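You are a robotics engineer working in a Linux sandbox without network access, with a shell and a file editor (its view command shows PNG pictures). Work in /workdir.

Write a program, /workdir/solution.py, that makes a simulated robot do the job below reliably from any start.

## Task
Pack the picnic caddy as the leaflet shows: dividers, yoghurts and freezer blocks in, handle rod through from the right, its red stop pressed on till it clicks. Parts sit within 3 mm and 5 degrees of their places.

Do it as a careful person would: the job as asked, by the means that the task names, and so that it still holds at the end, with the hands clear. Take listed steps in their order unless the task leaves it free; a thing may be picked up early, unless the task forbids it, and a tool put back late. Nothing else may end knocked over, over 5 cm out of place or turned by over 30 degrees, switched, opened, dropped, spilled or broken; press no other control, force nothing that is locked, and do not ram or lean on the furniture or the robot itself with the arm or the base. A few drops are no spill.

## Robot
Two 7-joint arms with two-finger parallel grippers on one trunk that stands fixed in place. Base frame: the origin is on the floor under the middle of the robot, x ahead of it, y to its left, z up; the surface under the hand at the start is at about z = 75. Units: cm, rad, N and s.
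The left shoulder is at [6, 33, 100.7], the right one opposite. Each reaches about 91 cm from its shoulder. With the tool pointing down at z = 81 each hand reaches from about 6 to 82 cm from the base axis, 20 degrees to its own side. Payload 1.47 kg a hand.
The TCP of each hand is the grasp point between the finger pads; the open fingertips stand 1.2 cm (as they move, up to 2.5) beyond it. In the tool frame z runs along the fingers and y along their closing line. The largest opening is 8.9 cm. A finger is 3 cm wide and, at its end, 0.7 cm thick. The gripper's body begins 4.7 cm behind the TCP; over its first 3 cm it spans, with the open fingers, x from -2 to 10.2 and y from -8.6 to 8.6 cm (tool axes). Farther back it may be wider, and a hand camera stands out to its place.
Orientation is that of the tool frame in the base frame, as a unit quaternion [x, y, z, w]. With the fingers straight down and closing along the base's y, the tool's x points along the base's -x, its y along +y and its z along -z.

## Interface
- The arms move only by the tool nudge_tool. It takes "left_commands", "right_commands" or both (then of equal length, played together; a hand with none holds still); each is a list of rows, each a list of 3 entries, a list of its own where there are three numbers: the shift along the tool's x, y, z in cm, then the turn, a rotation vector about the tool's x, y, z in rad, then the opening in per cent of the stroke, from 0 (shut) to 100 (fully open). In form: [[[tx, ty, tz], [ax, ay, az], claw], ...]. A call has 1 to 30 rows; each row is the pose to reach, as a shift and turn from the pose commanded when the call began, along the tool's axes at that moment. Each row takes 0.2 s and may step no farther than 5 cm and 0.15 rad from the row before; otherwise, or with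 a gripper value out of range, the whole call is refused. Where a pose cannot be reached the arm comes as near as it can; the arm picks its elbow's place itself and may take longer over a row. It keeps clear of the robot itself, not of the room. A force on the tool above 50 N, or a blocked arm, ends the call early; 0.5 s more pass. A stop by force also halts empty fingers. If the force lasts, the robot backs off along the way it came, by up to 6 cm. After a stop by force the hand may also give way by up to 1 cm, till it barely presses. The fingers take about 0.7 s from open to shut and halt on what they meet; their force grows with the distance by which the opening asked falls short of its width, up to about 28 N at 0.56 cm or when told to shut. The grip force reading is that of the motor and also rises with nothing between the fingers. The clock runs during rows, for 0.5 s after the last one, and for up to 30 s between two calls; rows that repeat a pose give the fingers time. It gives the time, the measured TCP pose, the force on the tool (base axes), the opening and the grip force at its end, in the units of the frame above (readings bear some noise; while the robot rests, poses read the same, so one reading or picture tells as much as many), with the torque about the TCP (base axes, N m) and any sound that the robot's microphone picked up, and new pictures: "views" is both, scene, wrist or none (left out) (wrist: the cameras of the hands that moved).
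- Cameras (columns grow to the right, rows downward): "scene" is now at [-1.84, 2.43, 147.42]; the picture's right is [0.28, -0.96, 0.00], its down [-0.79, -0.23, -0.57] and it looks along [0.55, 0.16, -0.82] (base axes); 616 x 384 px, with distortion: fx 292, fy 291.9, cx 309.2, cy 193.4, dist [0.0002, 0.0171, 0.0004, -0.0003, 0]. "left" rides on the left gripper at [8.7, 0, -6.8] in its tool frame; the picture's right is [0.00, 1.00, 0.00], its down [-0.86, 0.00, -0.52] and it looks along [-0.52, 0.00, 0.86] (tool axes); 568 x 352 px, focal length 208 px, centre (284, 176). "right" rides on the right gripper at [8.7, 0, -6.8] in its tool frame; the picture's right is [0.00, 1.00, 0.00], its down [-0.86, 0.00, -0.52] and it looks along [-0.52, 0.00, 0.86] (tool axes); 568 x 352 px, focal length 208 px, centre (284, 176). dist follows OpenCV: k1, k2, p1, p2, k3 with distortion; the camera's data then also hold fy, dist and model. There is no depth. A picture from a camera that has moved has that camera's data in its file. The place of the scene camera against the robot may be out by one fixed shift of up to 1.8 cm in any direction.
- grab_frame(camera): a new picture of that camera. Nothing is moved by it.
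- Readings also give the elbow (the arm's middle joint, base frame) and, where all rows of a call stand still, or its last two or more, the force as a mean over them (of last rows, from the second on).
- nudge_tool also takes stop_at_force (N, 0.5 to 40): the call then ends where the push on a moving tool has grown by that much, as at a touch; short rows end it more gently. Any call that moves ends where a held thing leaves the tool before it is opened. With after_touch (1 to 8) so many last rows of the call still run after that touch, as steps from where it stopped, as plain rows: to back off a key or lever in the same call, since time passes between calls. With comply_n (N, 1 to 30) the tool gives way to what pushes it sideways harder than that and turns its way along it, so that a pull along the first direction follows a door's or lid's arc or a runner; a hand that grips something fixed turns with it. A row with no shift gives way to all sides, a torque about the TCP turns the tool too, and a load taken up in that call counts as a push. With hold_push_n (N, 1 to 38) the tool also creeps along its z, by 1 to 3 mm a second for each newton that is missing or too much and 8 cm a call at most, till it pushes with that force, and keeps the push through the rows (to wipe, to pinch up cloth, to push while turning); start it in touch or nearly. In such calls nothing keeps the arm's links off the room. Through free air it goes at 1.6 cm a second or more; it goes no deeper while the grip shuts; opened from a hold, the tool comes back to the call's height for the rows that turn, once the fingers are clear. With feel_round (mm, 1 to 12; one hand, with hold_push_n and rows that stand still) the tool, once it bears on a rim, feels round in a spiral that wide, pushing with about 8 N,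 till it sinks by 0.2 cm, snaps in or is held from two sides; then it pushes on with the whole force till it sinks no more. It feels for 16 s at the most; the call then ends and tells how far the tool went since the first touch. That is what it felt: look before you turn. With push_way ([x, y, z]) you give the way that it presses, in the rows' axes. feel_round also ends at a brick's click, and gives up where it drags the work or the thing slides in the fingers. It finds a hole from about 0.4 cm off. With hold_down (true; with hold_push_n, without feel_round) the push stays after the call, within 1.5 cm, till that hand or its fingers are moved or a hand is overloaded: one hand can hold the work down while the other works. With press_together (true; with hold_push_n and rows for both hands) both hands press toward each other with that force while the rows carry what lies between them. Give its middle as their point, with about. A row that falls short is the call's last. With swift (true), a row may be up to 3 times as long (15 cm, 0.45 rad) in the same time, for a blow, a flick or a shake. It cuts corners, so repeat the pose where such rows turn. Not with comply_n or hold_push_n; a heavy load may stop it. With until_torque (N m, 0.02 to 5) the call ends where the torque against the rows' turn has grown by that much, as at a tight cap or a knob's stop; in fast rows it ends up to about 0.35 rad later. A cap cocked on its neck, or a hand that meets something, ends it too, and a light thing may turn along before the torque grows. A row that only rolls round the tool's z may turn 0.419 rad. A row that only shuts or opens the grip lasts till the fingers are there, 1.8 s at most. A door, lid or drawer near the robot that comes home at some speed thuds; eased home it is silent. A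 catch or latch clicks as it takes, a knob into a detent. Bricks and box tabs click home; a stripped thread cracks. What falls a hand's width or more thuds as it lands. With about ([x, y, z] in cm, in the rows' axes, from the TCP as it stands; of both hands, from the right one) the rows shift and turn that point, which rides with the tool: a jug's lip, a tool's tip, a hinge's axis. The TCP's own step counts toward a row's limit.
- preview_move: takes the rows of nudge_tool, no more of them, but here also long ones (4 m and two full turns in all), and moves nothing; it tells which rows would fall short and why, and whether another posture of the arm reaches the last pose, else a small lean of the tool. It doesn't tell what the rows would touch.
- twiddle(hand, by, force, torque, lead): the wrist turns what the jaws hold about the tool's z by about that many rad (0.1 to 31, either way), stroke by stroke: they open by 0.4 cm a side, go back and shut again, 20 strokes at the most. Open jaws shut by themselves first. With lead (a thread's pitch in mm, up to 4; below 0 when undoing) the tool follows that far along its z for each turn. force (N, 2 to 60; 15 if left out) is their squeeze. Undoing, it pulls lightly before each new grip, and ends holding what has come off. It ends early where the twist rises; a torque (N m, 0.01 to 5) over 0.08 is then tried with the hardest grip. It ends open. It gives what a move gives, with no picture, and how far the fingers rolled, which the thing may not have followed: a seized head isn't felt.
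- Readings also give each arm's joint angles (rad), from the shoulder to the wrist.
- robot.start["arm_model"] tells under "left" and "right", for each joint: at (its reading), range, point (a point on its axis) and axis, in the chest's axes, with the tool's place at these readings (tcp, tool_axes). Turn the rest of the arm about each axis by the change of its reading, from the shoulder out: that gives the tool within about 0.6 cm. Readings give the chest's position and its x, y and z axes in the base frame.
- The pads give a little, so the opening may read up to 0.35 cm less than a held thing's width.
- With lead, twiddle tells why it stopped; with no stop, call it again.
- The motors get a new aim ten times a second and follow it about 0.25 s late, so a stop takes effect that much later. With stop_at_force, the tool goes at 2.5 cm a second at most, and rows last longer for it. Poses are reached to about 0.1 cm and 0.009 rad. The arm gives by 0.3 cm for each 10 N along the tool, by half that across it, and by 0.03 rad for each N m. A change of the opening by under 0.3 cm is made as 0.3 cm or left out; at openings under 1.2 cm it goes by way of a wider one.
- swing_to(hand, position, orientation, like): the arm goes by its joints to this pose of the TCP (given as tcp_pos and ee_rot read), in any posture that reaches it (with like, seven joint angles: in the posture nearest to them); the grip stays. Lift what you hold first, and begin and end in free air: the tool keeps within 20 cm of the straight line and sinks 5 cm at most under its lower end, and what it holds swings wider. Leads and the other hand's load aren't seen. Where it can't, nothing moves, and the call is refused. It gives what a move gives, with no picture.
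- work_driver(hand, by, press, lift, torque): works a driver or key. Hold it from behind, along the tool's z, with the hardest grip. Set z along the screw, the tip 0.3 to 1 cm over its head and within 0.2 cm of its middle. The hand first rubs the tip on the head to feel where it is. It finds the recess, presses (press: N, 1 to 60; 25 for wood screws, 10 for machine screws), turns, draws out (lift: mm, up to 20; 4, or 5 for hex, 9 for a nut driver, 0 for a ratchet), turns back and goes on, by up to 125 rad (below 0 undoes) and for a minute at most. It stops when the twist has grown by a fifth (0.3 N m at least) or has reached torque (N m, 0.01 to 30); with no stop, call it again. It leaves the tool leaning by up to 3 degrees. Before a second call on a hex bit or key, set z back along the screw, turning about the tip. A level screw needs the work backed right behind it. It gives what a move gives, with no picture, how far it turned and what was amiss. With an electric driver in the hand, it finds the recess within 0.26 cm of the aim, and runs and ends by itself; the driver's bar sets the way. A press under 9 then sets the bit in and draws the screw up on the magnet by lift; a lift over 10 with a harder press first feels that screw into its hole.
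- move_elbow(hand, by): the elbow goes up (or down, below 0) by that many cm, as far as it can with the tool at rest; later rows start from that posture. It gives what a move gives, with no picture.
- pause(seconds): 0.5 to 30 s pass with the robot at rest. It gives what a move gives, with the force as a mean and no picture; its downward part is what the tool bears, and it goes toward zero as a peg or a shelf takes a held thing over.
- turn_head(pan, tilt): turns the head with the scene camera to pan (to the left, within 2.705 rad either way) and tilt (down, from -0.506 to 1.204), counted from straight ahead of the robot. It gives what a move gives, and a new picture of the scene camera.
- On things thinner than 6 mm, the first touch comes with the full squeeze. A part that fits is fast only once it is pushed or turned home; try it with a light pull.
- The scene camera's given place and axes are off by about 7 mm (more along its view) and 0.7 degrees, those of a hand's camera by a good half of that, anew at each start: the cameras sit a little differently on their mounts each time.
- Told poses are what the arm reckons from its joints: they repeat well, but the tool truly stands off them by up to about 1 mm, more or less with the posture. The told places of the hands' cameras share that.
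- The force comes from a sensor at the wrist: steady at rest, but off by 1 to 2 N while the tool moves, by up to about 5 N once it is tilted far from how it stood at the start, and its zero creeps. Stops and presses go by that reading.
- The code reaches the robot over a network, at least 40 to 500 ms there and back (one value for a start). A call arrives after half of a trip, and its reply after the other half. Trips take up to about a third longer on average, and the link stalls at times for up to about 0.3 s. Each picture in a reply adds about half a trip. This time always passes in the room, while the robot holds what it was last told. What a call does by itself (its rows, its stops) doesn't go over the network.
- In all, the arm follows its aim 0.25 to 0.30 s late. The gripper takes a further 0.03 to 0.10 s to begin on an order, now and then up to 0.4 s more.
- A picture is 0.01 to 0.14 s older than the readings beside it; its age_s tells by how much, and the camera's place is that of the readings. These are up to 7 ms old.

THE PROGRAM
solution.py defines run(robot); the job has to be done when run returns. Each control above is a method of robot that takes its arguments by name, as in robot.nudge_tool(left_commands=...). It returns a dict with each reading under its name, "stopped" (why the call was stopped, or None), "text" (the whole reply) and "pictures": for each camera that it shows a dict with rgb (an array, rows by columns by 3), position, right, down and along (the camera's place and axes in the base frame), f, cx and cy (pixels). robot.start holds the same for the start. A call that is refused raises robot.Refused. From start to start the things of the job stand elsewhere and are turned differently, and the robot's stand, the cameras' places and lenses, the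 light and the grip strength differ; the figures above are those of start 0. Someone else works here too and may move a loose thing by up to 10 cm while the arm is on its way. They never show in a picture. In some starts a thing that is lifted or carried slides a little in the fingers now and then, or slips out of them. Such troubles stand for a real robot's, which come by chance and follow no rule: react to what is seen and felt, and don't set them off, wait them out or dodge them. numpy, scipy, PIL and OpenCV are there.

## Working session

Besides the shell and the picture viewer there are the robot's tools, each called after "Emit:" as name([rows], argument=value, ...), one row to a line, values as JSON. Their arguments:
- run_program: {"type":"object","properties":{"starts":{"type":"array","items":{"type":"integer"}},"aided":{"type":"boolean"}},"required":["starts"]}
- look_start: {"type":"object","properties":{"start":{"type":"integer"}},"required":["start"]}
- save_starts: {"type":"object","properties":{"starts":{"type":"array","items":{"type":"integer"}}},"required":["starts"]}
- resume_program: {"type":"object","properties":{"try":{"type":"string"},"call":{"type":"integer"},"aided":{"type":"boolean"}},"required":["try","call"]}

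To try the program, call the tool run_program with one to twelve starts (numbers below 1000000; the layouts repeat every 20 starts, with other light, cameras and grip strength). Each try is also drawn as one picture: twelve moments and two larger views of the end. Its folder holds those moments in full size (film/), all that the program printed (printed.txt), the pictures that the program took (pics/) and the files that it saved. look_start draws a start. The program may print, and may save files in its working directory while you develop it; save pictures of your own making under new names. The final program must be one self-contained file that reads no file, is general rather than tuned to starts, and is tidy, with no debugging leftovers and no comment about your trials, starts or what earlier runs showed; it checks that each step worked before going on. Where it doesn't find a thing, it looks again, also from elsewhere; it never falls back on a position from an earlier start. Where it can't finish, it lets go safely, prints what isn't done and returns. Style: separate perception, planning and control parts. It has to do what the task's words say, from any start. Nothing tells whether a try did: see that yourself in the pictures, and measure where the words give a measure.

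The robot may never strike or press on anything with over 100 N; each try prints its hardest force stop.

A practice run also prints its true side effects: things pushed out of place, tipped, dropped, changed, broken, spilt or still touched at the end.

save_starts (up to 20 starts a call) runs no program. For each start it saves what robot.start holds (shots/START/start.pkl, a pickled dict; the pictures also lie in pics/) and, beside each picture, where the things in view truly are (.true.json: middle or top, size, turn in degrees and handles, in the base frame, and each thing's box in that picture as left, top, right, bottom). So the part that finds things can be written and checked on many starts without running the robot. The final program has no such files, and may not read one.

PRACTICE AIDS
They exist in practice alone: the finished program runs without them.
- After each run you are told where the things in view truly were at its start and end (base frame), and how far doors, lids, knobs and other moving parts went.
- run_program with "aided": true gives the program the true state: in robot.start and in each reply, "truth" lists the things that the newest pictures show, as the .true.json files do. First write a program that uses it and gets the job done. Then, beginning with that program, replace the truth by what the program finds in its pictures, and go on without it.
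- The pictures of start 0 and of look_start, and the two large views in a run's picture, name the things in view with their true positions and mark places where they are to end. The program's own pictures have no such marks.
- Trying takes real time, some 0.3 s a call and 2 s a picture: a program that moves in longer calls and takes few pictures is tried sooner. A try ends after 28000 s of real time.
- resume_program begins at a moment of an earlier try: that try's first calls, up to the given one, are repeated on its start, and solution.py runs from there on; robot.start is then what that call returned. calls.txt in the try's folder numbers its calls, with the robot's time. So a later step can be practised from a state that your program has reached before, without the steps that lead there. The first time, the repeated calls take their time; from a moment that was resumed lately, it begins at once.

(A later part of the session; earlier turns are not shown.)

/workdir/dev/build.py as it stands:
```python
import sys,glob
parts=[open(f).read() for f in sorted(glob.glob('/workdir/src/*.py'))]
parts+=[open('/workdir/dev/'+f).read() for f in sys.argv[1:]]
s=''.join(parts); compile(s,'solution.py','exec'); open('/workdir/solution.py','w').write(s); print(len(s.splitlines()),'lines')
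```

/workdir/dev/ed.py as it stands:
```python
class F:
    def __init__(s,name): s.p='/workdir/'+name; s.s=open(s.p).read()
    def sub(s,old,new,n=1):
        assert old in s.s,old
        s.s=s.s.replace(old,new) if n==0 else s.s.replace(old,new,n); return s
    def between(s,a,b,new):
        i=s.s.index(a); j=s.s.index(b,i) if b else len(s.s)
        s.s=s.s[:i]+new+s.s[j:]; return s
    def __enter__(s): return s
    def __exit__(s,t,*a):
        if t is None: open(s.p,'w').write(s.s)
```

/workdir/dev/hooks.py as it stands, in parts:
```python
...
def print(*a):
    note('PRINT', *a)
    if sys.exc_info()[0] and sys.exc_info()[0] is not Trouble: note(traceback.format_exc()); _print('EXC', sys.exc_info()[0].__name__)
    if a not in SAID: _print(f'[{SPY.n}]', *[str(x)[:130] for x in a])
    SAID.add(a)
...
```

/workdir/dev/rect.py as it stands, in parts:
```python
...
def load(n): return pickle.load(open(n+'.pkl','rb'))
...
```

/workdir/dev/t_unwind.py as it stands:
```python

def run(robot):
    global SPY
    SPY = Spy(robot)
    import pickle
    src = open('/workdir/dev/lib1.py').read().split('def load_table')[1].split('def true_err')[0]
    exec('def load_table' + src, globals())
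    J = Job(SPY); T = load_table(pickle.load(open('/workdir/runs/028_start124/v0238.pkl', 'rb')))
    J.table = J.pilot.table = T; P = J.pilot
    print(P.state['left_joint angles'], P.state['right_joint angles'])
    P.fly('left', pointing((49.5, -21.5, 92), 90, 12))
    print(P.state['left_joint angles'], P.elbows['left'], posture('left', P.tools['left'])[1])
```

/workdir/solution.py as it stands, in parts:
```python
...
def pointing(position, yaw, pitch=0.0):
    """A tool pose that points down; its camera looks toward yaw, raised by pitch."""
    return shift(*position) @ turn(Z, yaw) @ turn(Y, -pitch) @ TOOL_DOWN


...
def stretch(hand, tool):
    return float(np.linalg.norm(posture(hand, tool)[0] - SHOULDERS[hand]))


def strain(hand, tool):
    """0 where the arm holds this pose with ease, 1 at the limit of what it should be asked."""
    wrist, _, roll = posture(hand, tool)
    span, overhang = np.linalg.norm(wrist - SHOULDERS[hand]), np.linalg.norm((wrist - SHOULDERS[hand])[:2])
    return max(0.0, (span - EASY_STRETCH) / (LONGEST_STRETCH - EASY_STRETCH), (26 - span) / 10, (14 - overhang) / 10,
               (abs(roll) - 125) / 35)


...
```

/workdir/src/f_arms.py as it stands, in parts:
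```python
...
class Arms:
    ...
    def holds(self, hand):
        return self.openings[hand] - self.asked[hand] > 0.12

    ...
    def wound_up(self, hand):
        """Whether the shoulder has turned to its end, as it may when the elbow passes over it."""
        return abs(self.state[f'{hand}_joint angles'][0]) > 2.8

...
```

```bash
cd /workdir && sed -i 's/^    print(/    _print(/' dev/t_unwind.py && python dev/build.py hooks.py t_unwind.py && cat dev/hooks.py
```

```text
2582 lines


# ---- development hooks ----
import pickle, time, traceback, json, sys
np.set_printoptions(precision=2, suppress=True, linewidth=200)
KINDS = {'picnic caddy': 'caddy', 'short divider': 'short divider', 'long divider': 'long divider', 'freezer block': 'freezer block',
         'grape yoghurt': 'grape yoghurt', 'orange yoghurt': 'orange yoghurt', 'handle rod': 'rod', 'red end stop': 'stop'}
_print = print
def note(*a):
    with open('notes.txt', 'a') as f: _print(SPY.n, round(SPY.clock), *a, file=f)
def print(*a):
    note('PRINT', *a)
    if sys.exc_info()[0] and sys.exc_info()[0] is not Trouble: note(traceback.format_exc()); _print('EXC', sys.exc_info()[0].__name__)
    if a not in SAID: _print(f'[{SPY.n}]', *[str(x)[:130] for x in a])
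    SAID.add(a)
SAID = set()
class Spy:
    def __init__(s, robot): s.r = robot; s.start = robot.start; s.Refused = robot.Refused; s.n = 0; s.truth = robot.start.get('truth'); s.clock = 0
    def __getattr__(s, name):
        def call(**kw):
            s.n += 1
            r = getattr(s.r, name)(**kw)
            if r.get('truth'): s.truth = r['truth']
            s.clock = r.get('clock', s.clock)
            if 'left_elbow' in r:
                with open('log.txt', 'a') as f: _print(s.n, name, r['clock'], {k: v for k, v in kw.items() if 'commands' not in k}, *[(h[0].upper(), len(kw.get(h + '_commands', [])), r[h + '_tcp_pos'], r[h + '_elbow'], r[h + '_joint angles'][:3], r[h + '_joint angles'][6], r[h + '_opening'], r[h + '_wrist_force']) for h in HANDS if h + '_commands' in kw or kw.get('hand') == h], 'STOP' if r['stopped'] else '', file=f)
            for ln in r.get('text', '').splitlines():
                if not ln.startswith(('clock', 'left_', 'right_', 'chest', 'head', 'left joints', 'right joints')) and 'as much as was asked' not in ln and name not in ('grab_frame', 'move_elbow'): note('   !', name, ln[:300], '| heard:', r.get('heard'))
            return r
        return call
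SPY = None
_view = Pilot.view
def view(self, camera, pictures):
    v = _view(self, camera, pictures); v.n = SPY.n; v.truth = SPY.truth
    d = dict(cam=camera, rgb=cv2.imencode('.png', v.rgb)[1], told=v.told, focal=v.focal, centre=v.centre, tools=v.tools, openings=self.openings, elbows=self.elbows, truth=SPY.truth, error=v.mount.error, gains=v.mount.gains,
             bodies=[(b.kind, b.at(v.tools), holder(b), b.carrier is self.table.caddy) for b in self.table.bodies], clock=SPY.clock)
    pickle.dump(d, open('v%04d.pkl' % v.n, 'wb'))
    return v
Pilot.view = view
_fit = fit
def fit(views, free, *a, **k):
    tr = _fit(views, free, *a, **k)
    for v in views: v.traces = [(t.place()[1], t.linearise()[0], t.strength) for t in tr if t.view is v]
    return tr
def overlay(views):
    for v in views:
        s = 2
        im = cv2.resize(v.rgb[..., ::-1], None, fx=s, fy=s, interpolation=cv2.INTER_CUBIC).copy()
        for t in getattr(v, 'traces', []):
            for p, e, st in zip(*t):
                c = (0, 0, 0) if st < .15 else (0, 255, 0) if abs(e) < .5 else (0, 255, 255) if abs(e) < 1 else (0, 0, 255)
                cv2.circle(im, tuple(np.round(((p + .5) * s - .5) * 8).astype(int)), 6, c, -1, cv2.LINE_AA, 3)
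        cv2.imwrite('o%04d.jpg' % v.n, im if v.name == 'scene' else im[::-1, ::-1], [1, 85])
def true_error(b, views):
    T = [t for v in views for t in v.truth or [] if any(n in t['name'] and k == b.kind for n, k in KINDS.items())]
    if not T: return ''
    p = b.at(views[-1].tools)[:3, 3] + 7.85 * Z * (b.kind == 'caddy')
    t = min(T, key=lambda t: np.linalg.norm(p - t['centre']))
    return f"err{(p - t['centre']).round(2)} tilt {t['tilt']}"
_confirm = Table.confirm
def confirm(self, views, *bodies):
    before = [b.pose for b in bodies]
    out = _confirm(self, views, *bodies)
    for v in views:
        tr = [t for t in (Trace(v, b, [o for o in self.bodies if o is not b]) for b in bodies) if len(t.points) > 3]
        for t in tr: t.measure(1.5)
        v.traces = [(t.place()[1], t.linearise()[0], t.strength) for t in tr]
    overlay(views)
    note('  see', '+'.join(v.name[0] for v in views), *[f"| {b.kind}{'@' + b.carrier[0] if b.carrier in HANDS else ''} s{b.support:.2f}{'' if b.shown else '?'} d{gap(p, b.pose)[0]:.2f}/{gap(p, b.pose)[1]:.1f} {true_error(b, views)}" for p, b in zip(before, bodies)])
    return out
Table.confirm = confirm
def wrap_method(cls, name, after=None, before=None):
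    f = getattr(cls, name)
    def g(self, *a, **k):
        if before: before(self, *a, **k)
        r = f(self, *a, **k)
        if after: after(self, r, *a, **k)
        return r
    setattr(cls, name, g)
wrap_method(Job, 'attempt', before=lambda s, name, step: note('STEP', name))
wrap_method(Pilot, 'unwind', before=lambda s, h: note('UNWIND', h, s.state[h + '_joint angles']), after=lambda s, r, h: note('  unwound', s.state[h + '_joint angles']))
wrap_method(Job, 'recover', before=lambda s: note('RECOVER'))
wrap_method(Table, 'calibrate', after=lambda s, r, views, scene: (overlay(views + [scene]), note('calibrated', s.missing(), 'caddy', s.caddy.pose[:2, 3], round(yaw_of(s.caddy.pose)), *[f'| {b.kind[:6]} {true_error(b, [scene])}' for b in s.bodies[2:]])))
wrap_method(Table, 'forget', before=lambda s, p, tools: note('FORGET', p.kind, p.at(tools)[:3, 3]))
wrap_method(Table, 'rest', after=lambda s, r, p, f: note('  rest', p.kind, 'in caddy' if p.carrier else '', p.pose[:3, 3], p.pose[:3, 2], round(p.support, 2)) if s.caddy.support and SPY.n > 40 else 0)
wrap_method(Pilot, 'close_on', after=lambda s, r, w, o: note('  grip', w.hand, w.part.kind, 'asked', round(s.asked[w.hand], 2), 'got', s.openings[w.hand], s.state[w.hand + '_grip_force']))
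wrap_method(Pilot, 'feel', after=lambda s, r, hand, goal, force, step=0: note('  feel', hand, force, r, 'short', (s.tools[hand] - goal)[:3, 3], s.force(hand)))
wrap_method(Pilot, 'advance_both', after=lambda s, r, way: note('  both', round(way, 2), s.force('left'), s.force('right'), s.tools['left'][:3, 3], s.tools['right'][:3, 3], s.clicked))
_set_down = Pilot.set_down
def set_down(s, part, frame):
    held, hand = part.pose, part.carrier
    _set_down(s, part, frame)
    foot = part.shape.low * Z; tool = s.tools[hand]; R = tool[:3, :3].T
    note('  foot', part.kind[:2], hand[0], *(R @ (apply(tool @ held, foot) - apply(frame, foot))).round(3)[:2], 'tcp', *(R @ (tool - frame @ inverse(held))[:3, 3]).round(3)[:2])
Pilot.set_down = set_down
def noted(fn):
    def g(table, parts, *a):
        t0 = time.time(); c, w = fn(table, parts, *a)
        note('  plan', parts[0].kind, round(c, 2), *([w.hand, w.part.at()[:3, 3], 'tool z', (w.part.at() @ w.grip)[:3, 2], 'grip', w.grip[:3, 3], 'yaw', round(lean_and_yaw(w.part.at() @ w.grip)[1]), 'open', round(w.opening, 2)] if w else []), f'{time.time() - t0:.1f}s')
        return c, w
    return g
plan_fetch, plan_lift = noted(plan_fetch), noted(plan_lift)
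_plan_handover = plan_handover
def plan_handover(*a):
    t0 = time.time(); r = _plan_handover(*a); note('  handover', round(r[0], 2), r[1][:3, 2], r[2][:3, 3], r[2][:3, 2], f'{time.time() - t0:.1f}s'); return r
_plan_turn = plan_turn
def plan_turn(table, goal, lift):
    r = _plan_turn(table, goal, lift); note('  turn', round(r[0], 2), r[1].hand, r[1].grip[:3, 3], 'to', goal[:2, 3]); return r
_run = run
def run(robot):
    global SPY
    SPY = Spy(robot)
    try: _run(SPY)
    except Exception: note(traceback.format_exc()); _print('CRASH', traceback.format_exc()[-200:])
    _print('calls', SPY.n, 'clock', round(SPY.clock))
```

Emit:
resume_program(try="028_start124", call=244, aided=true)

```text
start 124: the program crashed; ended at 461 s after 6 calls; force stops 0; side effects: none; picture: runs/030_start124/film.png
truly, at the start (base frame, cm): wooden picnic caddy middle [58.8, 16.9, 82.8], turned -170.0 degrees; short divider middle [56.6, 64.2, 77.8], turned -89.0 degrees; short divider middle [57.0, 49.4, 77.8], turned -89.0 degrees; short divider middle [51.6, 64.1, 77.8], turned -89.0 degrees; long divider middle [61.6, 57.0, 77.8], turned -89.0 degrees; handle rod middle [46.4, 56.6, 77.0], turned -73.0 degrees; sealed grape yoghurt middle [59.1, 1.4, 80.3], turned -90.0 degrees; sealed grape yoghurt middle [59.1, -6.2, 80.3], turned -90.0 degrees; sealed grape yoghurt middle [59.1, -13.8, 80.3], turned -90.0 degrees; blue freezer block middle [59.1, -21.4, 80.2], turned -90.0 degrees; sealed orange yoghurt middle [49.9, 1.4, 80.3], turned -90.0 degrees; sealed orange yoghurt middle [49.9, -6.2, 80.3], turned -90.0 degrees; sealed orange yoghurt middle [49.9, -13.8, 80.3], turned -90.0 degrees; blue freezer block middle [49.9, -21.4, 80.2], turned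 -90.0 degrees; red end stop middle [51.6, 49.3, 76.3], turned -89.0 degrees; right caddy tray middle [54.5, -10.0, 75.6], turned -90.0 degrees
truly, at the end (base frame, cm): wooden picnic caddy middle [58.8, 19.9, 82.8], turned -90.0 degrees; short divider middle [58.8, 19.9, 78.1], turned 0.0 degrees; short divider middle [58.8, 25.6, 78.1], turned 0.0 degrees; short divider middle [58.8, 14.2, 78.1], turned 0.0 degrees; long divider middle [58.8, 19.9, 78.1], turned 90.0 degrees; handle rod middle [46.4, 56.6, 77.0], turned -139.0 degrees; sealed grape yoghurt middle [59.1, 1.4, 80.3], turned -90.0 degrees; sealed grape yoghurt middle [59.1, -6.2, 80.3], turned -90.0 degrees; sealed grape yoghurt middle [59.1, -13.8, 80.3], turned -90.0 degrees; blue freezer block middle [59.1, -21.4, 80.2], turned -90.0 degrees; sealed orange yoghurt middle [49.9, 1.4, 80.3], turned -90.0 degrees; sealed orange yoghurt middle [49.9, -6.2, 80.3], turned -90.0 degrees; sealed orange yoghurt middle [49.9, -13.8, 80.3], turned -90.0 degrees; blue freezer block middle [49.9, -21.4, 80.2], turned -90.0 degrees; red end stop middle [51.6, 49.3, 76.3], turned -88.0 degrees; right caddy tray middle [54.5, -10.0, 75.6], turned -90.0 degrees
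[2.693, -0.529, -2.215, 1.765, -0.546, 1.129, 2.243] [0.756, -0.274, -0.71, 2.042, -0.183, 1.312, -0.892]
Traceback (most recent call last):
  File "solution.py", line 2581, in run
    P.fly('left', pointing((49.5, -21.5, 92), 90, 12))
    ~~~~~^^^^^^^^^^^^^^^^^^^^^^^^^^^^^^^^^^^^^^^^^^^^^
  File "solution.py", line 1908, in fly
    self.cross(hand, goal, make_way)
    ~~~~~~~~~~^^^^^^^^^^^^^^^^^^^^^^
  File "solution.py", line 1900, in cross
    self.travel(hand, poses)
    ~~~~~~~~~~~^^^^^^^^^^^^^
  File "solution.py", line 1823, in travel
    self.arrive(hand, poses[count - 1], self.follow(hand, poses[:count]), 3)
    ~~~~~~~~~~~^^^^^^^^^^^^^^^^^^^^^^^^^^^^^^^^^^^^^^^^^^^^^^^^^^^^^^^^^^^^^
  File "solution.py", line 1773, in arrive
    raise Trouble(f'the {hand} hand fell short by {distance:.1f} cm ({stopped or "out of reach"})')
<run_path>.Trouble: the left hand fell short by 18.9 cm (out of reach)
```

```bash
cd /workdir && cat runs/030_start124/log.txt | cut -c1-220; echo; grep -n " ('L'" runs/028_start124/log.txt | awk -F: '$1>100' | sed -n 1,200p | cut -c1-190 | awk 'NR%3==0' | sed -n 15,60p; python - <<'E'
import pickle
s=pickle.load(open('shots/0/start.pkl','rb'))
for h in ('left','right'):
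    print([ (j['range']) for j in s['arm_model'][h]['joints']] if 'joints' in s['arm_model'][h] else s['arm_model'][h])
E
```

```text
1 nudge_tool 451.0 {} ('R', 6, [42.63, -38.56, 103.99], [0.1, -41.4, 128.59], [0.648, -0.478, -0.646], -0.777, 8.88, [0.3, 0.6, -0.4]) 
2 nudge_tool 453.1 {} ('R', 6, [37.96, -38.64, 104.0], [-4.51, -43.1, 126.72], [0.571, -0.654, -0.559], -0.709, 8.88, [0.3, 0.8, -0.3]) 
3 move_elbow 454.4 {'hand': 'right', 'by': 2.9483032548515666} ('R', 0, [37.99, -38.62, 103.98], [-4.7, -37.0, 128.2], [0.222, -0.562, -0.307], -0.881, 8.88, [0.1, 0.7, -0.3]) 
4 nudge_tool 458.5 {} ('L', 15, [53.9, -3.19, 91.93], [33.38, 29.99, 112.0], [3.06, -1.168, -1.606], 1.166, 6.0, [-0.9, 1.1, -0.9]) 
5 move_elbow 459.6 {'hand': 'left', 'by': 11.8034712968076} ('L', 0, [53.94, -3.14, 91.96], [33.39, 30.0, 112.1], [3.06, -1.166, -1.607], 1.166, 6.0, [-0.7, 1.0, -0.6]) 
6 nudge_tool 460.5 {} ('L', 14, [53.94, -3.15, 91.95], [33.39, 30.0, 112.1], [3.06, -1.166, -1.607], 1.166, 6.0, [-0.6, 0.9, -0.5]) 

150:247 nudge_tool 456.6 {} ('L', 16, [52.09, -11.87, 89.78], [34.29, 30.1, 109.5], 0.515, 6.0, [-0.7, 0.4, -1.2]) 
153:253 move_elbow 466.2 {'hand': 'left', 'by': 13.755831344901807} ('L', 0, [49.56, 19.44, 95.36], [10.99, 35.9, 129.89], 1.208, 6.0, [-1.0, 0.0, -0.7]) 
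156:258 nudge_tool 480.4 {} ('L', 18, [46.44, 56.6, 99.02], [9.69, 36.0, 130.11], -0.679, 6.0, [-0.6, 0.6, -1.0]) 
159:263 nudge_tool 511.1 {} ('L', 26, [49.8, -21.14, 89.64], [19.4, 13.1, 118.39], -0.906, 6.0, [-0.7, 0.6, -1.0]) 
162:267 nudge_tool 517.2 {'stop_at_force': 7} ('L', 12, [49.9, -21.13, 83.57], [20.11, 12.31, 116.82], -0.937, 6.0, [-0.5, 0.2, -0.9]) 
165:270 nudge_tool 525.4 {} ('L', 20, [61.84, 22.8, 101.0], [19.2, 28.0, 126.89], -1.658, 4.4, [-0.5, 0.3, -2.4]) 
168:274 nudge_tool 535.4 {'stop_at_force': 5} ('L', 21, [61.73, 22.93, 85.03], [22.4, 26.1, 124.49], -1.822, 4.4, [-0.9, 0.1, -2.3]) 
171:277 nudge_tool 542.4 {} ('L', 7, [61.77, 22.95, 89.92], [20.89, 26.99, 125.69], -1.759, 4.84, [-0.3, 0.3, -0.8]) 
188:298 nudge_tool 595.4 {} ('L', 21, [58.9, 1.24, 94.77], [20.7, 19.7, 122.89], -0.977, 6.12, [-0.9, 0.4, -0.8]) 
191:302 nudge_tool 602.9 {'stop_at_force': 7} ('L', 9, [59.09, 1.37, 84.56], [22.2, 18.49, 120.99], -1.014, 6.12, [-0.7, 0.5, -0.8]) 
194:305 nudge_tool 610.5 {} ('L', 15, [61.77, 28.39, 102.02], [19.1, 28.5, 127.1], -1.436, 4.48, [-0.6, 0.3, -1.9]) 
197:309 nudge_tool 620.6 {'stop_at_force': 5} ('L', 3, [61.72, 28.32, 85.92], [22.09, 26.59, 124.9], -1.506, 4.48, [-0.5, 0.0, -2.0]) 
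200:312 nudge_tool 627.3 {} ('L', 6, [61.7, 28.36, 89.74], [20.9, 27.4, 125.93], -1.477, 4.92, [-0.5, 0.3, -0.8]) 
203:316 nudge_tool 637.0 {} ('L', 14, [59.38, -6.66, 90.87], [23.09, 15.59, 117.7], -0.379, 6.2, [-1.1, 0.2, -0.2]) 
206:320 nudge_tool 642.9 {'stop_at_force': 7} ('L', 9, [59.44, -6.78, 84.56], [23.6, 14.8, 116.39], -0.389, 6.2, [-0.4, 0.4, -0.4]) 
209:323 nudge_tool 649.8 {} ('L', 14, [62.0, 16.61, 101.73], [20.2, 25.0, 125.59], -0.714, 4.44, [-0.7, 0.3, -1.7]) 
212:327 nudge_tool 659.8 {'stop_at_force': 5} ('L', 21, [62.06, 16.4, 85.88], [22.39, 22.79, 123.39], -0.778, 4.44, [-0.7, 0.6, -1.7]) 
215:330 nudge_tool 666.5 {} ('L', 6, [62.08, 16.44, 89.72], [21.5, 23.59, 124.31], -0.757, 4.88, [-0.7, 0.1, -0.7]) 
218:334 nudge_tool 680.4 {} ('L', 11, [58.92, -13.3, 91.27], [19.51, 14.41, 119.61], 1.944, 6.2, [-0.3, 0.8, -0.9]) 
221:338 nudge_tool 686.8 {'stop_at_force': 7} ('L', 11, [58.89, -13.23, 84.4], [20.49, 13.29, 117.7], 1.866, 6.2, [-0.2, -0.1, -0.5]) 
224:341 nudge_tool 694.4 {} ('L', 14, [61.6, 11.8, 101.76], [17.5, 24.3, 126.69], 1.648, 4.44, [-0.4, 0.1, -2.4]) 
229:349 nudge_tool 714.6 {'stop_at_force': 5} ('L', 3, [61.45, 11.91, 85.66], [21.0, 21.49, 123.69], 1.395, 4.44, [-0.1, 0.0, -1.5]) 
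232:352 nudge_tool 721.2 {} ('L', 7, [61.54, 11.8, 90.03], [19.62, 22.21, 124.91], 1.461, 4.88, [-0.2, -0.1, -1.2]) 
237:358 nudge_tool 739.1 {} ('L', 15, [56.69, 7.27, 95.59], [15.81, 24.81, 127.59], 0.319, 6.4, [-0.5, 0.2, -0.9]) 
240:361 nudge_tool 748.2 {'stop_at_force': 10} ('L', 7, [49.6, 0.56, 89.09], [15.9, 22.4, 126.69], -1.548, 6.4, [-0.8, 0.3, -0.3]) 
243:365 nudge_tool 753.8 {} ('L', 2, [49.58, 0.79, 84.52], [16.99, 21.31, 125.8], -1.569, 4.68, [-0.5, -0.1, -0.6]) 
246:369 nudge_tool 761.3 {} ('L', 2, [55.75, 27.76, 101.76], [13.4, 31.2, 129.49], -2.033, 4.68, [-0.7, 0.6, -1.4]) 
249:372 nudge_tool 772.6 {'stop_at_force': 4} ('L', 17, [55.7, 27.73, 84.82], [17.89, 27.9, 127.51], -2.15, 4.68, [-0.4, 0.5, 0.0]) STOP
252:376 nudge_tool 778.7 {} ('L', 2, [55.67, 27.66, 91.43], [15.2, 29.7, 128.79], -2.082, 5.08, [-0.3, 0.3, -1.0]) 
255:379 nudge_tool 786.9 {} ('L', 12, [40.38, 65.63, 89.72], [14.3, 35.7, 129.2], 0.154, 6.4, [-0.5, 0.3, -0.5]) 
258:383 nudge_tool 793.2 {} ('L', 3, [36.12, 71.35, 85.65], [19.0, 36.69, 127.19], 0.407, 6.4, [-0.3, 0.3, -0.4]) 
261:386 nudge_tool 798.8 {} ('L', 2, [36.07, 71.31, 81.29], [21.31, 37.5, 125.8], 0.332, 4.0, [-0.2, 0.0, -0.4]) 
264:389 nudge_tool 803.4 {} ('L', 5, [36.1, 71.31, 89.21], [16.9, 36.19, 128.21], 0.475, 6.4, [-0.5, 0.2, -0.6]) 
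267:396 nudge_tool 815.4 {} ('L', 16, [42.01, 72.12, 99.01], [18.2, 41.5, 126.51], 0.642, 6.4, [-0.2, 0.4, -0.9]) 
270:402 nudge_tool 835.2 {} ('L', 14, [47.98, 65.01, 103.97], [14.69, 38.1, 128.68], -1.08, 6.4, [-0.5, -0.2, -0.4]) 
283:423 nudge_tool 889.1 {'stop_at_force': 10} ('L', 3, [49.9, -6.15, 88.94], [21.7, 23.71, 124.19], -0.012, 6.4, [-0.7, 0.3, -0.3]) 
286:427 nudge_tool 895.0 {} ('L', 2, [49.86, -6.3, 84.48], [23.0, 22.9, 122.9], 0.002, 4.68, [-0.9, -0.2, -0.3]) 
289:430 nudge_tool 904.0 {'stop_at_force': 10} ('L', 7, [56.11, 22.78, 96.48], [15.29, 31.8, 128.88], -0.646, 4.68, [-0.6, 0.1, -2.1]) 
292:434 nudge_tool 914.5 {'stop_at_force': 4} ('L', 17, [56.07, 22.61, 84.78], [19.3, 31.61, 127.31], -0.621, 4.64, [-0.3, -0.4, -1.1]) STOP
295:438 nudge_tool 922.3 {} ('L', 2, [56.06, 22.61, 89.63], [17.3, 31.71, 128.19], -0.635, 6.36, [-0.4, 0.1, -0.8]) 
298:442 nudge_tool 930.5 {'stop_at_force': 7} ('L', 9, [49.57, -13.43, 84.44], [24.5, 19.0, 119.39], -0.084, 6.36, [-0.4, 0.0, -0.6]) 
301:445 nudge_tool 937.8 {} ('L', 14, [55.7, 11.8, 101.72], [17.1, 29.8, 128.11], -0.599, 4.68, [-0.4, 0.0, -1.9]) 
304:449 nudge_tool 947.6 {'stop_at_force': 5} ('L', 2, [55.75, 11.69, 85.86], [20.79, 29.1, 126.21], -0.56, 4.68, [-0.7, -0.1, -1.7]) 
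307:452 nudge_tool 954.4 {} ('L', 6, [55.72, 11.71, 89.68], [19.5, 29.4, 126.99], -0.574, 5.08, [-0.5, -0.2, -1.0]) 
310:458 nudge_tool 969.2 {} ('L', 18, [58.9, 19.77, 98.96], [21.28, 30.49, 126.1], 0.789, 5.08, [0.1, 0.1, -0.6]) 
313:463 nudge_tool 981.6 {} ('L', 16, [46.26, 60.9, 89.62], [14.9, 36.78, 128.79], 0.92, 3.08, [-0.6, 0.1, -0.8]) 
{'at': [1.26397, -0.83025, -0.6456, 2.07485, -0.46862, 1.76156, -2.44329], 'range': [[-3.05433, 3.05433], [-2.02458, 2.05949], [-3.05433, 3.05433], [-0.05236, 3.15905], [-3.05433, 3.05433], [-1.65806, 3.10669], [-3.05433, 3.05433]], 'point': [[6.0, 33.0, 0.0], [6.0, 33.0, 0.0], [-0.53, 53.62, 19.77], [3.33, 51.87, 22.86], [30.35, 33.81, 36.17], [30.35, 33.81, 36.17], [36.17, 28.92, 26.48]], 'axis': [[0.0, 0.0, -1.0], [0.9533, 0.302, 0.0], [0.2229, -0.7036, -0.6747], [0.6388, 0.6283, -0.4441], [-0.7525, 0.6305, -0.1904], [0.6424, 0.7664, -0.0008], [0.0, 0.0011, 1.0]], 'slides': [False, False, False, False, False, False, False], 'tcp': [36.17, 28.9, 11.5], 'tool_axes': [[-1.0, -0.0007, 0.0], [-0.0007, 1.0, -0.0011], [0.0, -0.0011, -1.0]]}
{'at': [0.47456, 0.03683, 0.13352, 1.59523, -0.00524, 1.50988, -2.53247], 'range': [[-3.05433, 3.05433], [-2.02458, 2.05949], [-3.05433, 3.05433], [-0.05236, 3.15905], [-3.05433, 3.05433], [-1.65806, 3.10669], [-3.05433, 3.05433]], 'point': [[6.0, -33.0, 0.0], [6.0, -33.0, 0.0], [6.96, -32.51, 29.28], [11.27, -29.51, 29.09], [39.73, -9.73, 34.73], [39.73, -9.73, 34.73], [45.97, -5.39, 25.03]], 'axis': [[0.0, 0.0, 1.0], [-0.457, 0.8895, 0.0], [0.0328, 0.0169, 0.9993], [-0.5713, 0.8207, 0.0049], [0.819, 0.5705, -0.061], [-0.5716, 0.8206, -0.0004], [0.0001, -0.0004, -1.0]], 'slides': [False, False, False, False, False, False, False], 'tcp': [45.97, -5.4, 10.05], 'tool_axes': [[-1.0, 0.0008, -0.0001],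 [0.0008, 1.0, -0.0004], [0.0001, -0.0004, -1.0]]}
```

```bash
cd /workdir && cat src/e_plan.py
```

```text
# ======================================================================================
# Planning: reach, clearance and paths
# ======================================================================================

SHOULDERS = {'left': np.array([6, 33, 100.7]), 'right': np.array([6, -33, 100.7])}
SIDES = {'left': 1, 'right': -1}
OTHER = {'left': 'right', 'right': 'left'}
UPPER_ARM, FOREARM, FOREARM_BEND, WRIST_OFFSET, WRIST_LENGTH = 29.8, 35.1, 0.222, 7.6, 24.7
EASY_STRETCH, LONGEST_STRETCH = 58.0, 63.3
TABLE_HALF_LENGTH = 62
TOOL_DOWN = pose(matrix=np.diag([-1.0, 1, -1]))


def pointing(position, yaw, pitch=0.0):
    """A tool pose that points down; its camera looks toward yaw, raised by pitch."""
    return shift(*position) @ turn(Z, yaw) @ turn(Y, -pitch) @ TOOL_DOWN


def lean_and_yaw(tool):
    lean = unit(np.cross(-Z, tool[:3, 2])) * np.radians(angle_between(-Z, tool[:3, 2]))
    return lean, yaw_of(rotation(-lean) @ (tool @ TOOL_DOWN)[:3, :3])


def posture(hand, tool):
    """The wrist, the elbow and the last joint's angle, with the elbow on top."""
    along, shoulder = tool[:3, 2], SHOULDERS[hand]
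    wrist = flange = tool[:3, 3] - WRIST_LENGTH * along - shoulder
    for _ in range(4):
        span, normal = np.linalg.norm(wrist), unit(np.cross(Z, wrist))
        cosine = (span ** 2 + FOREARM ** 2 - UPPER_ARM ** 2) / (2 * span * FOREARM)
        from_elbow = rotation(normal * np.arccos(np.clip(cosine, -1, 1))) @ unit(wrist)
        hinge = np.cross(rotation(normal * FOREARM_BEND) @ from_elbow, along)
        hinge = unit(np.sign(hinge @ normal) * hinge + 0.3 * (normal - (normal @ along) * along))
        wrist = flange - WRIST_OFFSET * np.cross(along, hinge)
    roll = SIDES[hand] * np.degrees(np.arctan2(hinge @ tool[:3, 0], -hinge @ tool[:3, 1]))
    return shoulder + wrist, shoulder + wrist - FOREARM * from_elbow, float(roll)


def stretch(hand, tool):
    return float(np.linalg.norm(posture(hand, tool)[0] - SHOULDERS[hand]))


def strain(hand, tool):
    """0 where the arm holds this pose with ease, 1 at the limit of what it should be asked."""
    wrist, _, roll = posture(hand, tool)
    span, overhang = np.linalg.norm(wrist - SHOULDERS[hand]), np.linalg.norm((wrist - SHOULDERS[hand])[:2])
    return max(0.0, (span - EASY_STRETCH) / (LONGEST_STRETCH - EASY_STRETCH), (26 - span) / 10, (14 - overhang) / 10,
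               (abs(roll) - 125) / 35)


def bearing(hand, spot):
    return float(np.degrees(np.arctan2(*(np.asarray(spot) - SHOULDERS[hand])[1::-1])))


def nearer_hand(spot):
    return min(HANDS, key=lambda hand: np.linalg.norm(spot - SHOULDERS[hand]))


def within_reach(hand, tool):
    """The pose, drawn in toward the shoulder as far as the arm needs."""
    inward = unit((SHOULDERS[hand] - tool[:3, 3]) * [1, 1, 0])
    options = [moved(tool, way * inward) for way in range(0, 40, 2)]
    return next((option for option in options if strain(hand, option) < 0.75), tool)


def parking_pose(table, hand, aside):
    """A pose over a hand's own side; where the table ends, it goes back toward the robot instead."""
    x, y, _ = table.trays[HANDS.index(hand)].pose[:3, 3]
    spot = np.array([np.clip(x, 40, 48), SIDES[hand] * max(abs(y) + 8, 35 + aside), TABLE_TOP + 29])
    beyond = max(0.0, abs(apply(inverse(table.frame), spot)[0]) - TABLE_HALF_LENGTH)
    spot -= [min(beyond, 10), SIDES[hand] * beyond, 0]
    return pointing(spot, bearing(hand, spot) + SIDES[hand] * 120)


def limbs(hand, tool, opening, elbow=None):
    """Balls, as rows of x, y, z and radius, that enclose a gripper and its forearm."""
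    wrist, planned_elbow, _ = posture(hand, tool)
    elbow = planned_elbow if elbow is None else elbow
    balls = [(8.5, 0, -7.7, 2.9), (4.5, 0, -10, 2), (-1, 0, -10, 5), (0, 0, -17, 5), (0, 0, -WRIST_LENGTH, 5.5)]
    for side in (-1, 1):
        balls += [(0, side * (opening / 2 + 0.3), 0.5, 2.2), (0, side * (2.6 + 0.33 * opening), -5.5, 3.2)]
    balls = np.array(balls)
    balls[:, :3] = apply(tool, balls[:, :3])
    return np.vstack([balls, np.c_[np.linspace(wrist, elbow, 6), np.full(6, 6.0)]])


def gap_between(balls, others):
    distances = np.linalg.norm(balls[:, None, :3] - others[:, :3], axis=2)
    return float((distances - balls[:, 3:] - others[:, 3]).min())


def extent(hand, tools, opening, bodies):
    """Points in the tool frame of a gripper and of whatever it holds."""
    held = [apply(inverse(tools[hand]) @ body.at(tools), body.shape.skeleton)
            for body in bodies if holder(body) == hand]
    return np.vstack([gripper_shape(round(opening, 1)).skeleton, *held])


def separation(a, b, relative, limit):
    """The gap between two shapes, counted up to a limit; relative is the first one's pose in the other's frame."""
    least = limit
    for shape, other, transform in ((a, b, relative), (b, a, inverse(relative))):
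        points = apply(transform, shape.skeleton)
        points = points[((points > other.low - limit) & (points < other.high + limit)).all(1)]
        if len(points):
            least = min(least, float(other.depth(points).min()))
    return least


def clearance(shape, frame, obstacles, limit=1.5):
    """The gap between a shape at a pose and some resting bodies, counted up to a limit."""
    return min(separation(shape, body.shape, inverse(body.at()) @ frame, limit) for body in obstacles)


def upward(tool):
    """The most nearly upward direction in which the pads can slide off what lies between them."""
    return unit(Z - tool[2, 1] * tool[:3, 1])


def room_for(tool, opening, obstacles):
    """The gripper's least gap from the obstacles and the table, on its way down to a pose."""
    shape = gripper_shape(round(opening, 1))
    above_table = apply(tool, shape.skeleton)[:, 2].min() - TABLE_TOP
    return min(above_table, *(clearance(shape, moved(tool, rise * upward(tool)), obstacles) for rise in (0, 1.5, 3.5, 6)))


class Skyline:
    """The height that a hand and its load have to keep over each spot of the table."""

    CELL, CORNER, SIZE = 0.5, np.array([-20.0, -110.0]), (280, 440)
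    SIDEWAYS, ABOVE = 2.0, 1.8
    LEAST = TABLE_TOP + 10.3  # a yoghurt may have been put anywhere

    def __init__(self, obstacles):
        solids = [apply(body.at(), corners) for body in obstacles for corners in body.shape.corners]
        heights = np.zeros(self.SIZE, 'f4')
        for corners in sorted(solids, key=lambda corners: corners[:, 2].max()):
            outline = cv2.convexHull(self.cells(corners)[:, ::-1].astype(np.int32))
            cv2.fillConvexPoly(heights, outline, float(corners[:, 2].max()))
        width = 2 * round(self.SIDEWAYS / self.CELL) + 1
        disc = cv2.getStructuringElement(cv2.MORPH_ELLIPSE, (width, width))
        self.heights = np.maximum(cv2.dilate(heights, disc), self.LEAST) + self.ABOVE

    def cells(self, points):
        cells = np.round((np.asarray(points)[..., :2] - self.CORNER) / self.CELL).astype(int)
        return np.clip(cells, 0, np.array(self.SIZE) - 1)

    def over(self, frame, points):
        """A frame, raised by as much as some points in it need to be clear."""
        points = apply(frame, points)
        return moved(frame, max(0.0, (self.heights[tuple(self.cells(points).T)] - points[:, 2]).max()) * Z)


def line(start, goal, step, turning=None):
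    """Poses from one to another; turning is roughly the change of yaw, if it isn't the least."""
    (lean0, yaw0), (lean1, yaw1) = lean_and_yaw(start), lean_and_yaw(goal)
    sweep = wrap(yaw1 - yaw0) if turning is None else turning + wrap(yaw1 - yaw0 - turning)
    way = goal[:3, 3] - start[:3, 3]
    count = max(np.linalg.norm(way) / step, (np.radians(abs(sweep)) + np.linalg.norm(lean1 - lean0)) / 0.135)
    return [pose(start[:3, 3] + t * way, rotation(lean0 + t * (lean1 - lean0))) @ turn(Z, yaw0 + t * sweep) @ TOOL_DOWN
            for t in np.linspace(0, 1, max(1, int(np.ceil(count))) + 1)[1:]]


def flight(start, goal, turning, points, skyline, bulge, step=4.0):
    """Poses from start to goal: straight up, across above the skyline, and straight down.

    The way across is bent by the bulge.
    """
    across = [start] + line(start, goal, 2.0, turning)
    across = [moved(frame, bulge * np.sin(phase)) for frame, phase in zip(across, np.linspace(0, np.pi, len(across)))]
    heights = np.array([skyline.over(frame, points)[2, 3] for frame in across])
    for _ in heights:
        heights[1:-1] = np.maximum(heights[1:-1], np.maximum(heights[2:], heights[:-2]) - 2.0)
    heights = np.minimum(np.maximum.accumulate(heights), np.maximum.accumulate(heights[::-1])[::-1])
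    across = [moved(frame, (height - frame[2, 3]) * Z) for frame, height in zip(across, heights)]
    corners = [across[0], across[0], *across[1:], across[-1], goal]
    poses = [start]
    for corner in corners:
        poses += line(poses[-1], corner, step)
    return thinned(poses, step)


def thinned(poses, step):
    """Drop poses that the rows can skip; a repeated pose stays, as a rest at a corner."""
    result = [poses[0]]
    for here, after in zip(poses[1:], poses[2:]):
        distance, angle = gap(result[-1], after)
        if distance > step + 0.2 or angle > 7.8 or min(gap(here, after)[0], gap(here, result[-1])[0]) < 1e-6:
            result.append(here)
    return result[1:] + [poses[-1]]


def outlooks(eye, target):
    """Tool poses, each with a cost, whose camera sits near the eye and has the target below the fingers."""
    ahead = np.array([-np.sin(0.42), 0, np.cos(0.42)])
    for swing, scale, rise in product((0, 12, -12, 30, -30), (1, 1.25, 0.8), (0, 5)):
        sight = apply(turn(Z, swing), target - eye) * scale - rise * Z
        for twist in (0, 20, -20, 40, -40, 60, -60):
            tool = pointing((0, 0, 0), np.degrees(np.arctan2(sight[1], sight[0])) + twist,
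                            angle_between(-Z, sight) - np.degrees(0.42))
            aim = tool[:3, :3] @ ahead
            tool = turn(unit(np.cross(aim, sight)), max(0.0, angle_between(aim, sight) - 15)) @ tool
            cost = abs(twist) / 100 + abs(swing) / 60 + abs(scale - 1) + rise / 25
            yield cost, moved(tool, target - sight - apply(tool, CAMERA_PLACE))
```

```bash
cd /workdir && python - <<'E'
import sys; sys.path.insert(0,'dev')
from ed import F
with F('src/f_arms.py') as f:
    f.sub('''        """Whether the shoulder has turned to its end, as it may when the elbow passes over it."""
        return abs(self.state[f'{hand}_joint angles'][0]) > 2.8''','''        """Whether the shoulder has turned nearly to its end, as it may when the elbow passes over it."""
        return abs(self.state[f'{hand}_joint angles'][0]) > (2.8 if self.holds(hand) else 2.3)''')
E
python dev/build.py hooks.py t_unwind.py
```

```text
2582 lines
```

Emit:
resume_program(try="028_start124", call=244, aided=true)

```text
start 124: the program crashed; ended at 473 s after 7 calls; force stops 0; side effects: none; picture: runs/031_start124/film.png
truly, at the start (base frame, cm): wooden picnic caddy middle [58.8, 16.9, 82.8], turned -170.0 degrees; short divider middle [56.6, 64.2, 77.8], turned -89.0 degrees; short divider middle [57.0, 49.4, 77.8], turned -89.0 degrees; short divider middle [51.6, 64.1, 77.8], turned -89.0 degrees; long divider middle [61.6, 57.0, 77.8], turned -89.0 degrees; handle rod middle [46.4, 56.6, 77.0], turned -73.0 degrees; sealed grape yoghurt middle [59.1, 1.4, 80.3], turned -90.0 degrees; sealed grape yoghurt middle [59.1, -6.2, 80.3], turned -90.0 degrees; sealed grape yoghurt middle [59.1, -13.8, 80.3], turned -90.0 degrees; blue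 freezer block middle [59.1, -21.4, 80.2], turned -90.0 degrees; sealed orange yoghurt middle [49.9, 1.4, 80.3], turned -90.0 degrees; sealed orange yoghurt middle [49.9, -6.2, 80.3], turned -90.0 degrees; sealed orange yoghurt middle [49.9, -13.8, 80.3], turned -90.0 degrees; blue freezer block middle [49.9, -21.4, 80.2], turned -90.0 degrees; red end stop middle [51.6, 49.3, 76.3], turned -89.0 degrees; right caddy tray middle [54.5, -10.0, 75.6], turned -90.0 degrees
truly, at the end (base frame, cm): wooden picnic caddy middle [58.8, 19.9, 82.8], turned -90.0 degrees; short divider middle [58.8, 19.9, 78.1], turned 0.0 degrees; short divider middle [58.8, 25.6, 78.1], turned 0.0 degrees; short divider middle [58.8, 14.2, 78.1], turned 0.0 degrees; long divider middle [58.8, 19.9, 78.1], turned 90.0 degrees; handle rod middle [46.4, 56.6, 77.0], turned -139.0 degrees; sealed grape yoghurt middle [59.1, 1.4, 80.3], turned -90.0 degrees; sealed grape yoghurt middle [59.1, -6.2, 80.3], turned -90.0 degrees; sealed grape yoghurt middle [59.1, -13.8, 80.3], turned -90.0 degrees; blue freezer block middle [59.1, -21.4, 80.2], turned -90.0 degrees; sealed orange yoghurt middle [49.9, 1.4, 80.3], turned -90.0 degrees; sealed orange yoghurt middle [49.9, -6.2, 80.3], turned -90.0 degrees; sealed orange yoghurt middle [49.9, -13.8, 80.3], turned -90.0 degrees; blue freezer block middle [49.9, -21.4, 80.2], turned -90.0 degrees; red end stop middle [51.6, 49.3, 76.3], turned -88.0 degrees; right caddy tray middle [54.5, -10.0, 75.6], turned -90.0 degrees
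[2.693, -0.529, -2.215, 1.765, -0.546, 1.129, 2.243] [0.756, -0.274, -0.71, 2.042, -0.183, 1.312, -0.892]
Traceback (most recent call last):
  File "solution.py", line 2581, in run
    P.fly('left', pointing((49.5, -21.5, 92), 90, 12))
    ~~~~~^^^^^^^^^^^^^^^^^^^^^^^^^^^^^^^^^^^^^^^^^^^^^
  File "solution.py", line 1908, in fly
    self.cross(hand, goal, make_way)
    ~~~~~~~~~~^^^^^^^^^^^^^^^^^^^^^^
  File "solution.py", line 1900, in cross
    self.travel(hand, poses)
    ~~~~~~~~~~~^^^^^^^^^^^^^
  File "solution.py", line 1823, in travel
    self.arrive(hand, poses[count - 1], self.follow(hand, poses[:count]), 3)
    ~~~~~~~~~~~^^^^^^^^^^^^^^^^^^^^^^^^^^^^^^^^^^^^^^^^^^^^^^^^^^^^^^^^^^^^^
  File "solution.py", line 1773, in arrive
    raise Trouble(f'the {hand} hand fell short by {distance:.1f} cm ({stopped or "out of reach"})')
<run_path>.Trouble: the left hand fell short by 4.5 cm (out of reach)
```

```bash
cd /workdir && cat runs/031_start124/log.txt | cut -c1-260; cut -c1-400 runs/031_start124/notes.txt; sed -n 146,152p runs/028_start124/log.txt | cut -c1-200
```

```text
1 nudge_tool 454.5 {} ('L', 24, [50.24, 55.67, 101.48], [10.3, 40.2, 129.3], [1.459, -0.183, -1.838], -0.344, 6.0, [-0.3, -0.1, -1.1]) 
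2 nudge_tool 456.7 {} ('L', 7, [47.95, 65.09, 103.95], [9.8, 46.2, 127.11], [1.48, -0.394, -1.909], -0.782, 6.0, [-0.6, 0.4, -0.8]) 
3 swing_to 460.3 {'hand': 'left', 'position': [47.95, 65.09, 103.95], 'orientation': [0.981, -0.195, -0.003, 0.0], 'like': [-0.6530058780383481, 0.0, 0.0, 1.609, -0.379, 1.412, -0.782]} ('L', 0, [47.91, 65.13, 103.92], [13.59, 40.0, 128.63], [-0.864, 0.178, 0.
4 nudge_tool 462.5 {} ('R', 6, [42.64, -38.58, 104.01], [0.19, -41.4, 128.72], [0.648, -0.475, -0.648], -0.775, 8.88, [0.0, 0.7, -0.3]) 
5 nudge_tool 464.6 {} ('R', 6, [37.94, -38.6, 103.96], [-4.48, -43.1, 126.59], [0.571, -0.654, -0.56], -0.71, 8.88, [0.3, 0.9, -0.4]) 
6 move_elbow 466.0 {'hand': 'right', 'by': 3.053540177558858} ('R', 0, [37.96, -38.6, 103.94], [-4.8, -37.3, 128.1], [0.237, -0.565, -0.321], -0.874, 8.88, [0.1, 0.6, -0.5]) 
7 nudge_tool 472.4 {} ('L', 26, [49.45, -17.08, 92.74], [24.01, 10.61, 108.62], [0.784, 1.157, 0.649], -0.508, 6.0, [-1.1, 0.9, -0.7]) 
2 457 UNWIND left [1.48, -0.394, -1.909, 1.609, -0.379, 1.412, -0.782]
3 460   unwound [-0.864, 0.178, 0.234, 1.621, -0.044, 1.354, -1.016]
7 472    ! nudge_tool left hand out of reach, approached as far as the arm can: row 23 (row 23: the arm is stretched; short by 0.5 cm and 0.0 rad) | heard: None
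243 nudge_tool 447.2 {} ('L', 4, [58.76, 16.76, 89.75], [23.6, 36.79, 124.4], 2.243, 1.28, [-0.6, 0.4, -0.8]) 
244 nudge_tool 448.8 {} ('L', 2, [58.75, 16.75, 89.73], [23.6, 36.79, 124.4], 2.243, 6.0, [-0.7, 0.4, -0.8]) 
245 nudge_tool 452.9 {} ('L', 16, [54.3, -2.28, 95.07], [28.41, 33.09, 120.28], 1.028, 6.0, [-0.3, 0.1, -1.3]) 
246 move_elbow 454.2 {'hand': 'left', 'by': 6.0628924727514715} ('L', 0, [54.28, -2.25, 95.08], [25.6, 30.59, 122.91], 0.906, 6.0, [-0.9, 0.1, -0.5]) 
247 nudge_tool 456.6 {} ('L', 16, [52.09, -11.87, 89.78], [34.29, 30.1, 109.5], 0.515, 6.0, [-0.7, 0.4, -1.2]) 
248 move_elbow 457.7 {'hand': 'left', 'by': 13.930907499683045} ('L', 0, [52.06, -11.86, 89.76], [34.09, 30.02, 110.09], 0.51, 6.0, [-0.3, 0.4, -0.8]) 
252 nudge_tool 464.4 {} ('L', 18, [49.49, 19.39, 95.4], [20.69, 52.6, 117.49], 1.82, 6.0, [-0.9, 0.5, -0.8]) 
```

```bash
cd /workdir && export OMP_NUM_THREADS=1 OPENBLAS_NUM_THREADS=1 && python dev/build.py hooks.py && python - <<'E'
from solution import *
t=pointing((49.5,-21.5,92),90,12); print(stretch('left',t), strain('left',t))
E
cat dev/k11.py; cat dev/allmock.sh; ls runs | tail -30
```

```text
2570 lines
# replay a survey: k11.py run
exec(open('/workdir/dev/lib1.py').read())
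for run in sys.argv[1:]:
    M = new_mounts(); T = Table(); T.mounts = M
    n = int([l for l in open(f'/workdir/runs/{run}/notes.txt') if 'calibrated' in l][0].split()[0])
    V = [load_view(f, M) for f in sorted(glob.glob(f'/workdir/runs/{run}/v*.pkl')) if int(f[-8:-4]) <= n][3:]
    for v in V: v.mount.gains = v.d['gains']
    _c = choose
    def choose(ev, bodies, known, count, least):
        if least == LIKELY and len(sys.argv) == 2:
            for b in bodies: print('   ', b.kind, b.pose[:3, 3], 's %.2f t %.2f ev %.2f total %.2f' % (b.support, b.tint, ev.score(b.pose), merit(b) + ev.score(b.pose)), 'fame %.0f' % (1 / max(fame(v, b) for v in V[:-1])))
        return _c(ev, bodies, known, count, least)
    T.calibrate(V[:-1], V[-1]); choose = _c
    print(run, T.missing(), 'far %.0f' % max(1 / max(fame(v, b) for v in V[:-1]) for b in T.parts), flush=True)
export OMP_NUM_THREADS=1 OPENBLAS_NUM_THREADS=1
cd /workdir; python dev/mock.py 0 1 2 3 4 5 6 7 8 9 > /tmp/mock_a.txt 2>&1 & python dev/mock.py 10 11 12 13 14 15 16 17 18 19 > /tmp/mock_b.txt 2>&1; wait; cat /tmp/mock_a.txt /tmp/mock_b.txt
023_start50
024_start41
024_start53
024_start55
024_start62
025_start41
025_start46
025_start53
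025_start63
026_start46
026_start57
026_start59
026_start64
027_start100
027_start103
027_start105
027_start106
027_start111
027_start114
027_start116
027_start118
028_start121
028_start122
028_start124
028_start127
028_start129
028_start134
029_start124
030_start124
031_start124Traceback (most recent call last):
  File "<stdin>", line 2, in <module>
  File "/workdir/solution.py", line 2467, in print
    note('PRINT', *a)
    ~~~~^^^^^^^^^^^^^
  File "/workdir/solution.py", line 2465, in note
    with open('notes.txt', 'a') as f: _print(SPY.n, round(SPY.clock), *a, file=f)
                                             ^^^^^
AttributeError: 'NoneType' object has no attribute 'n'
```

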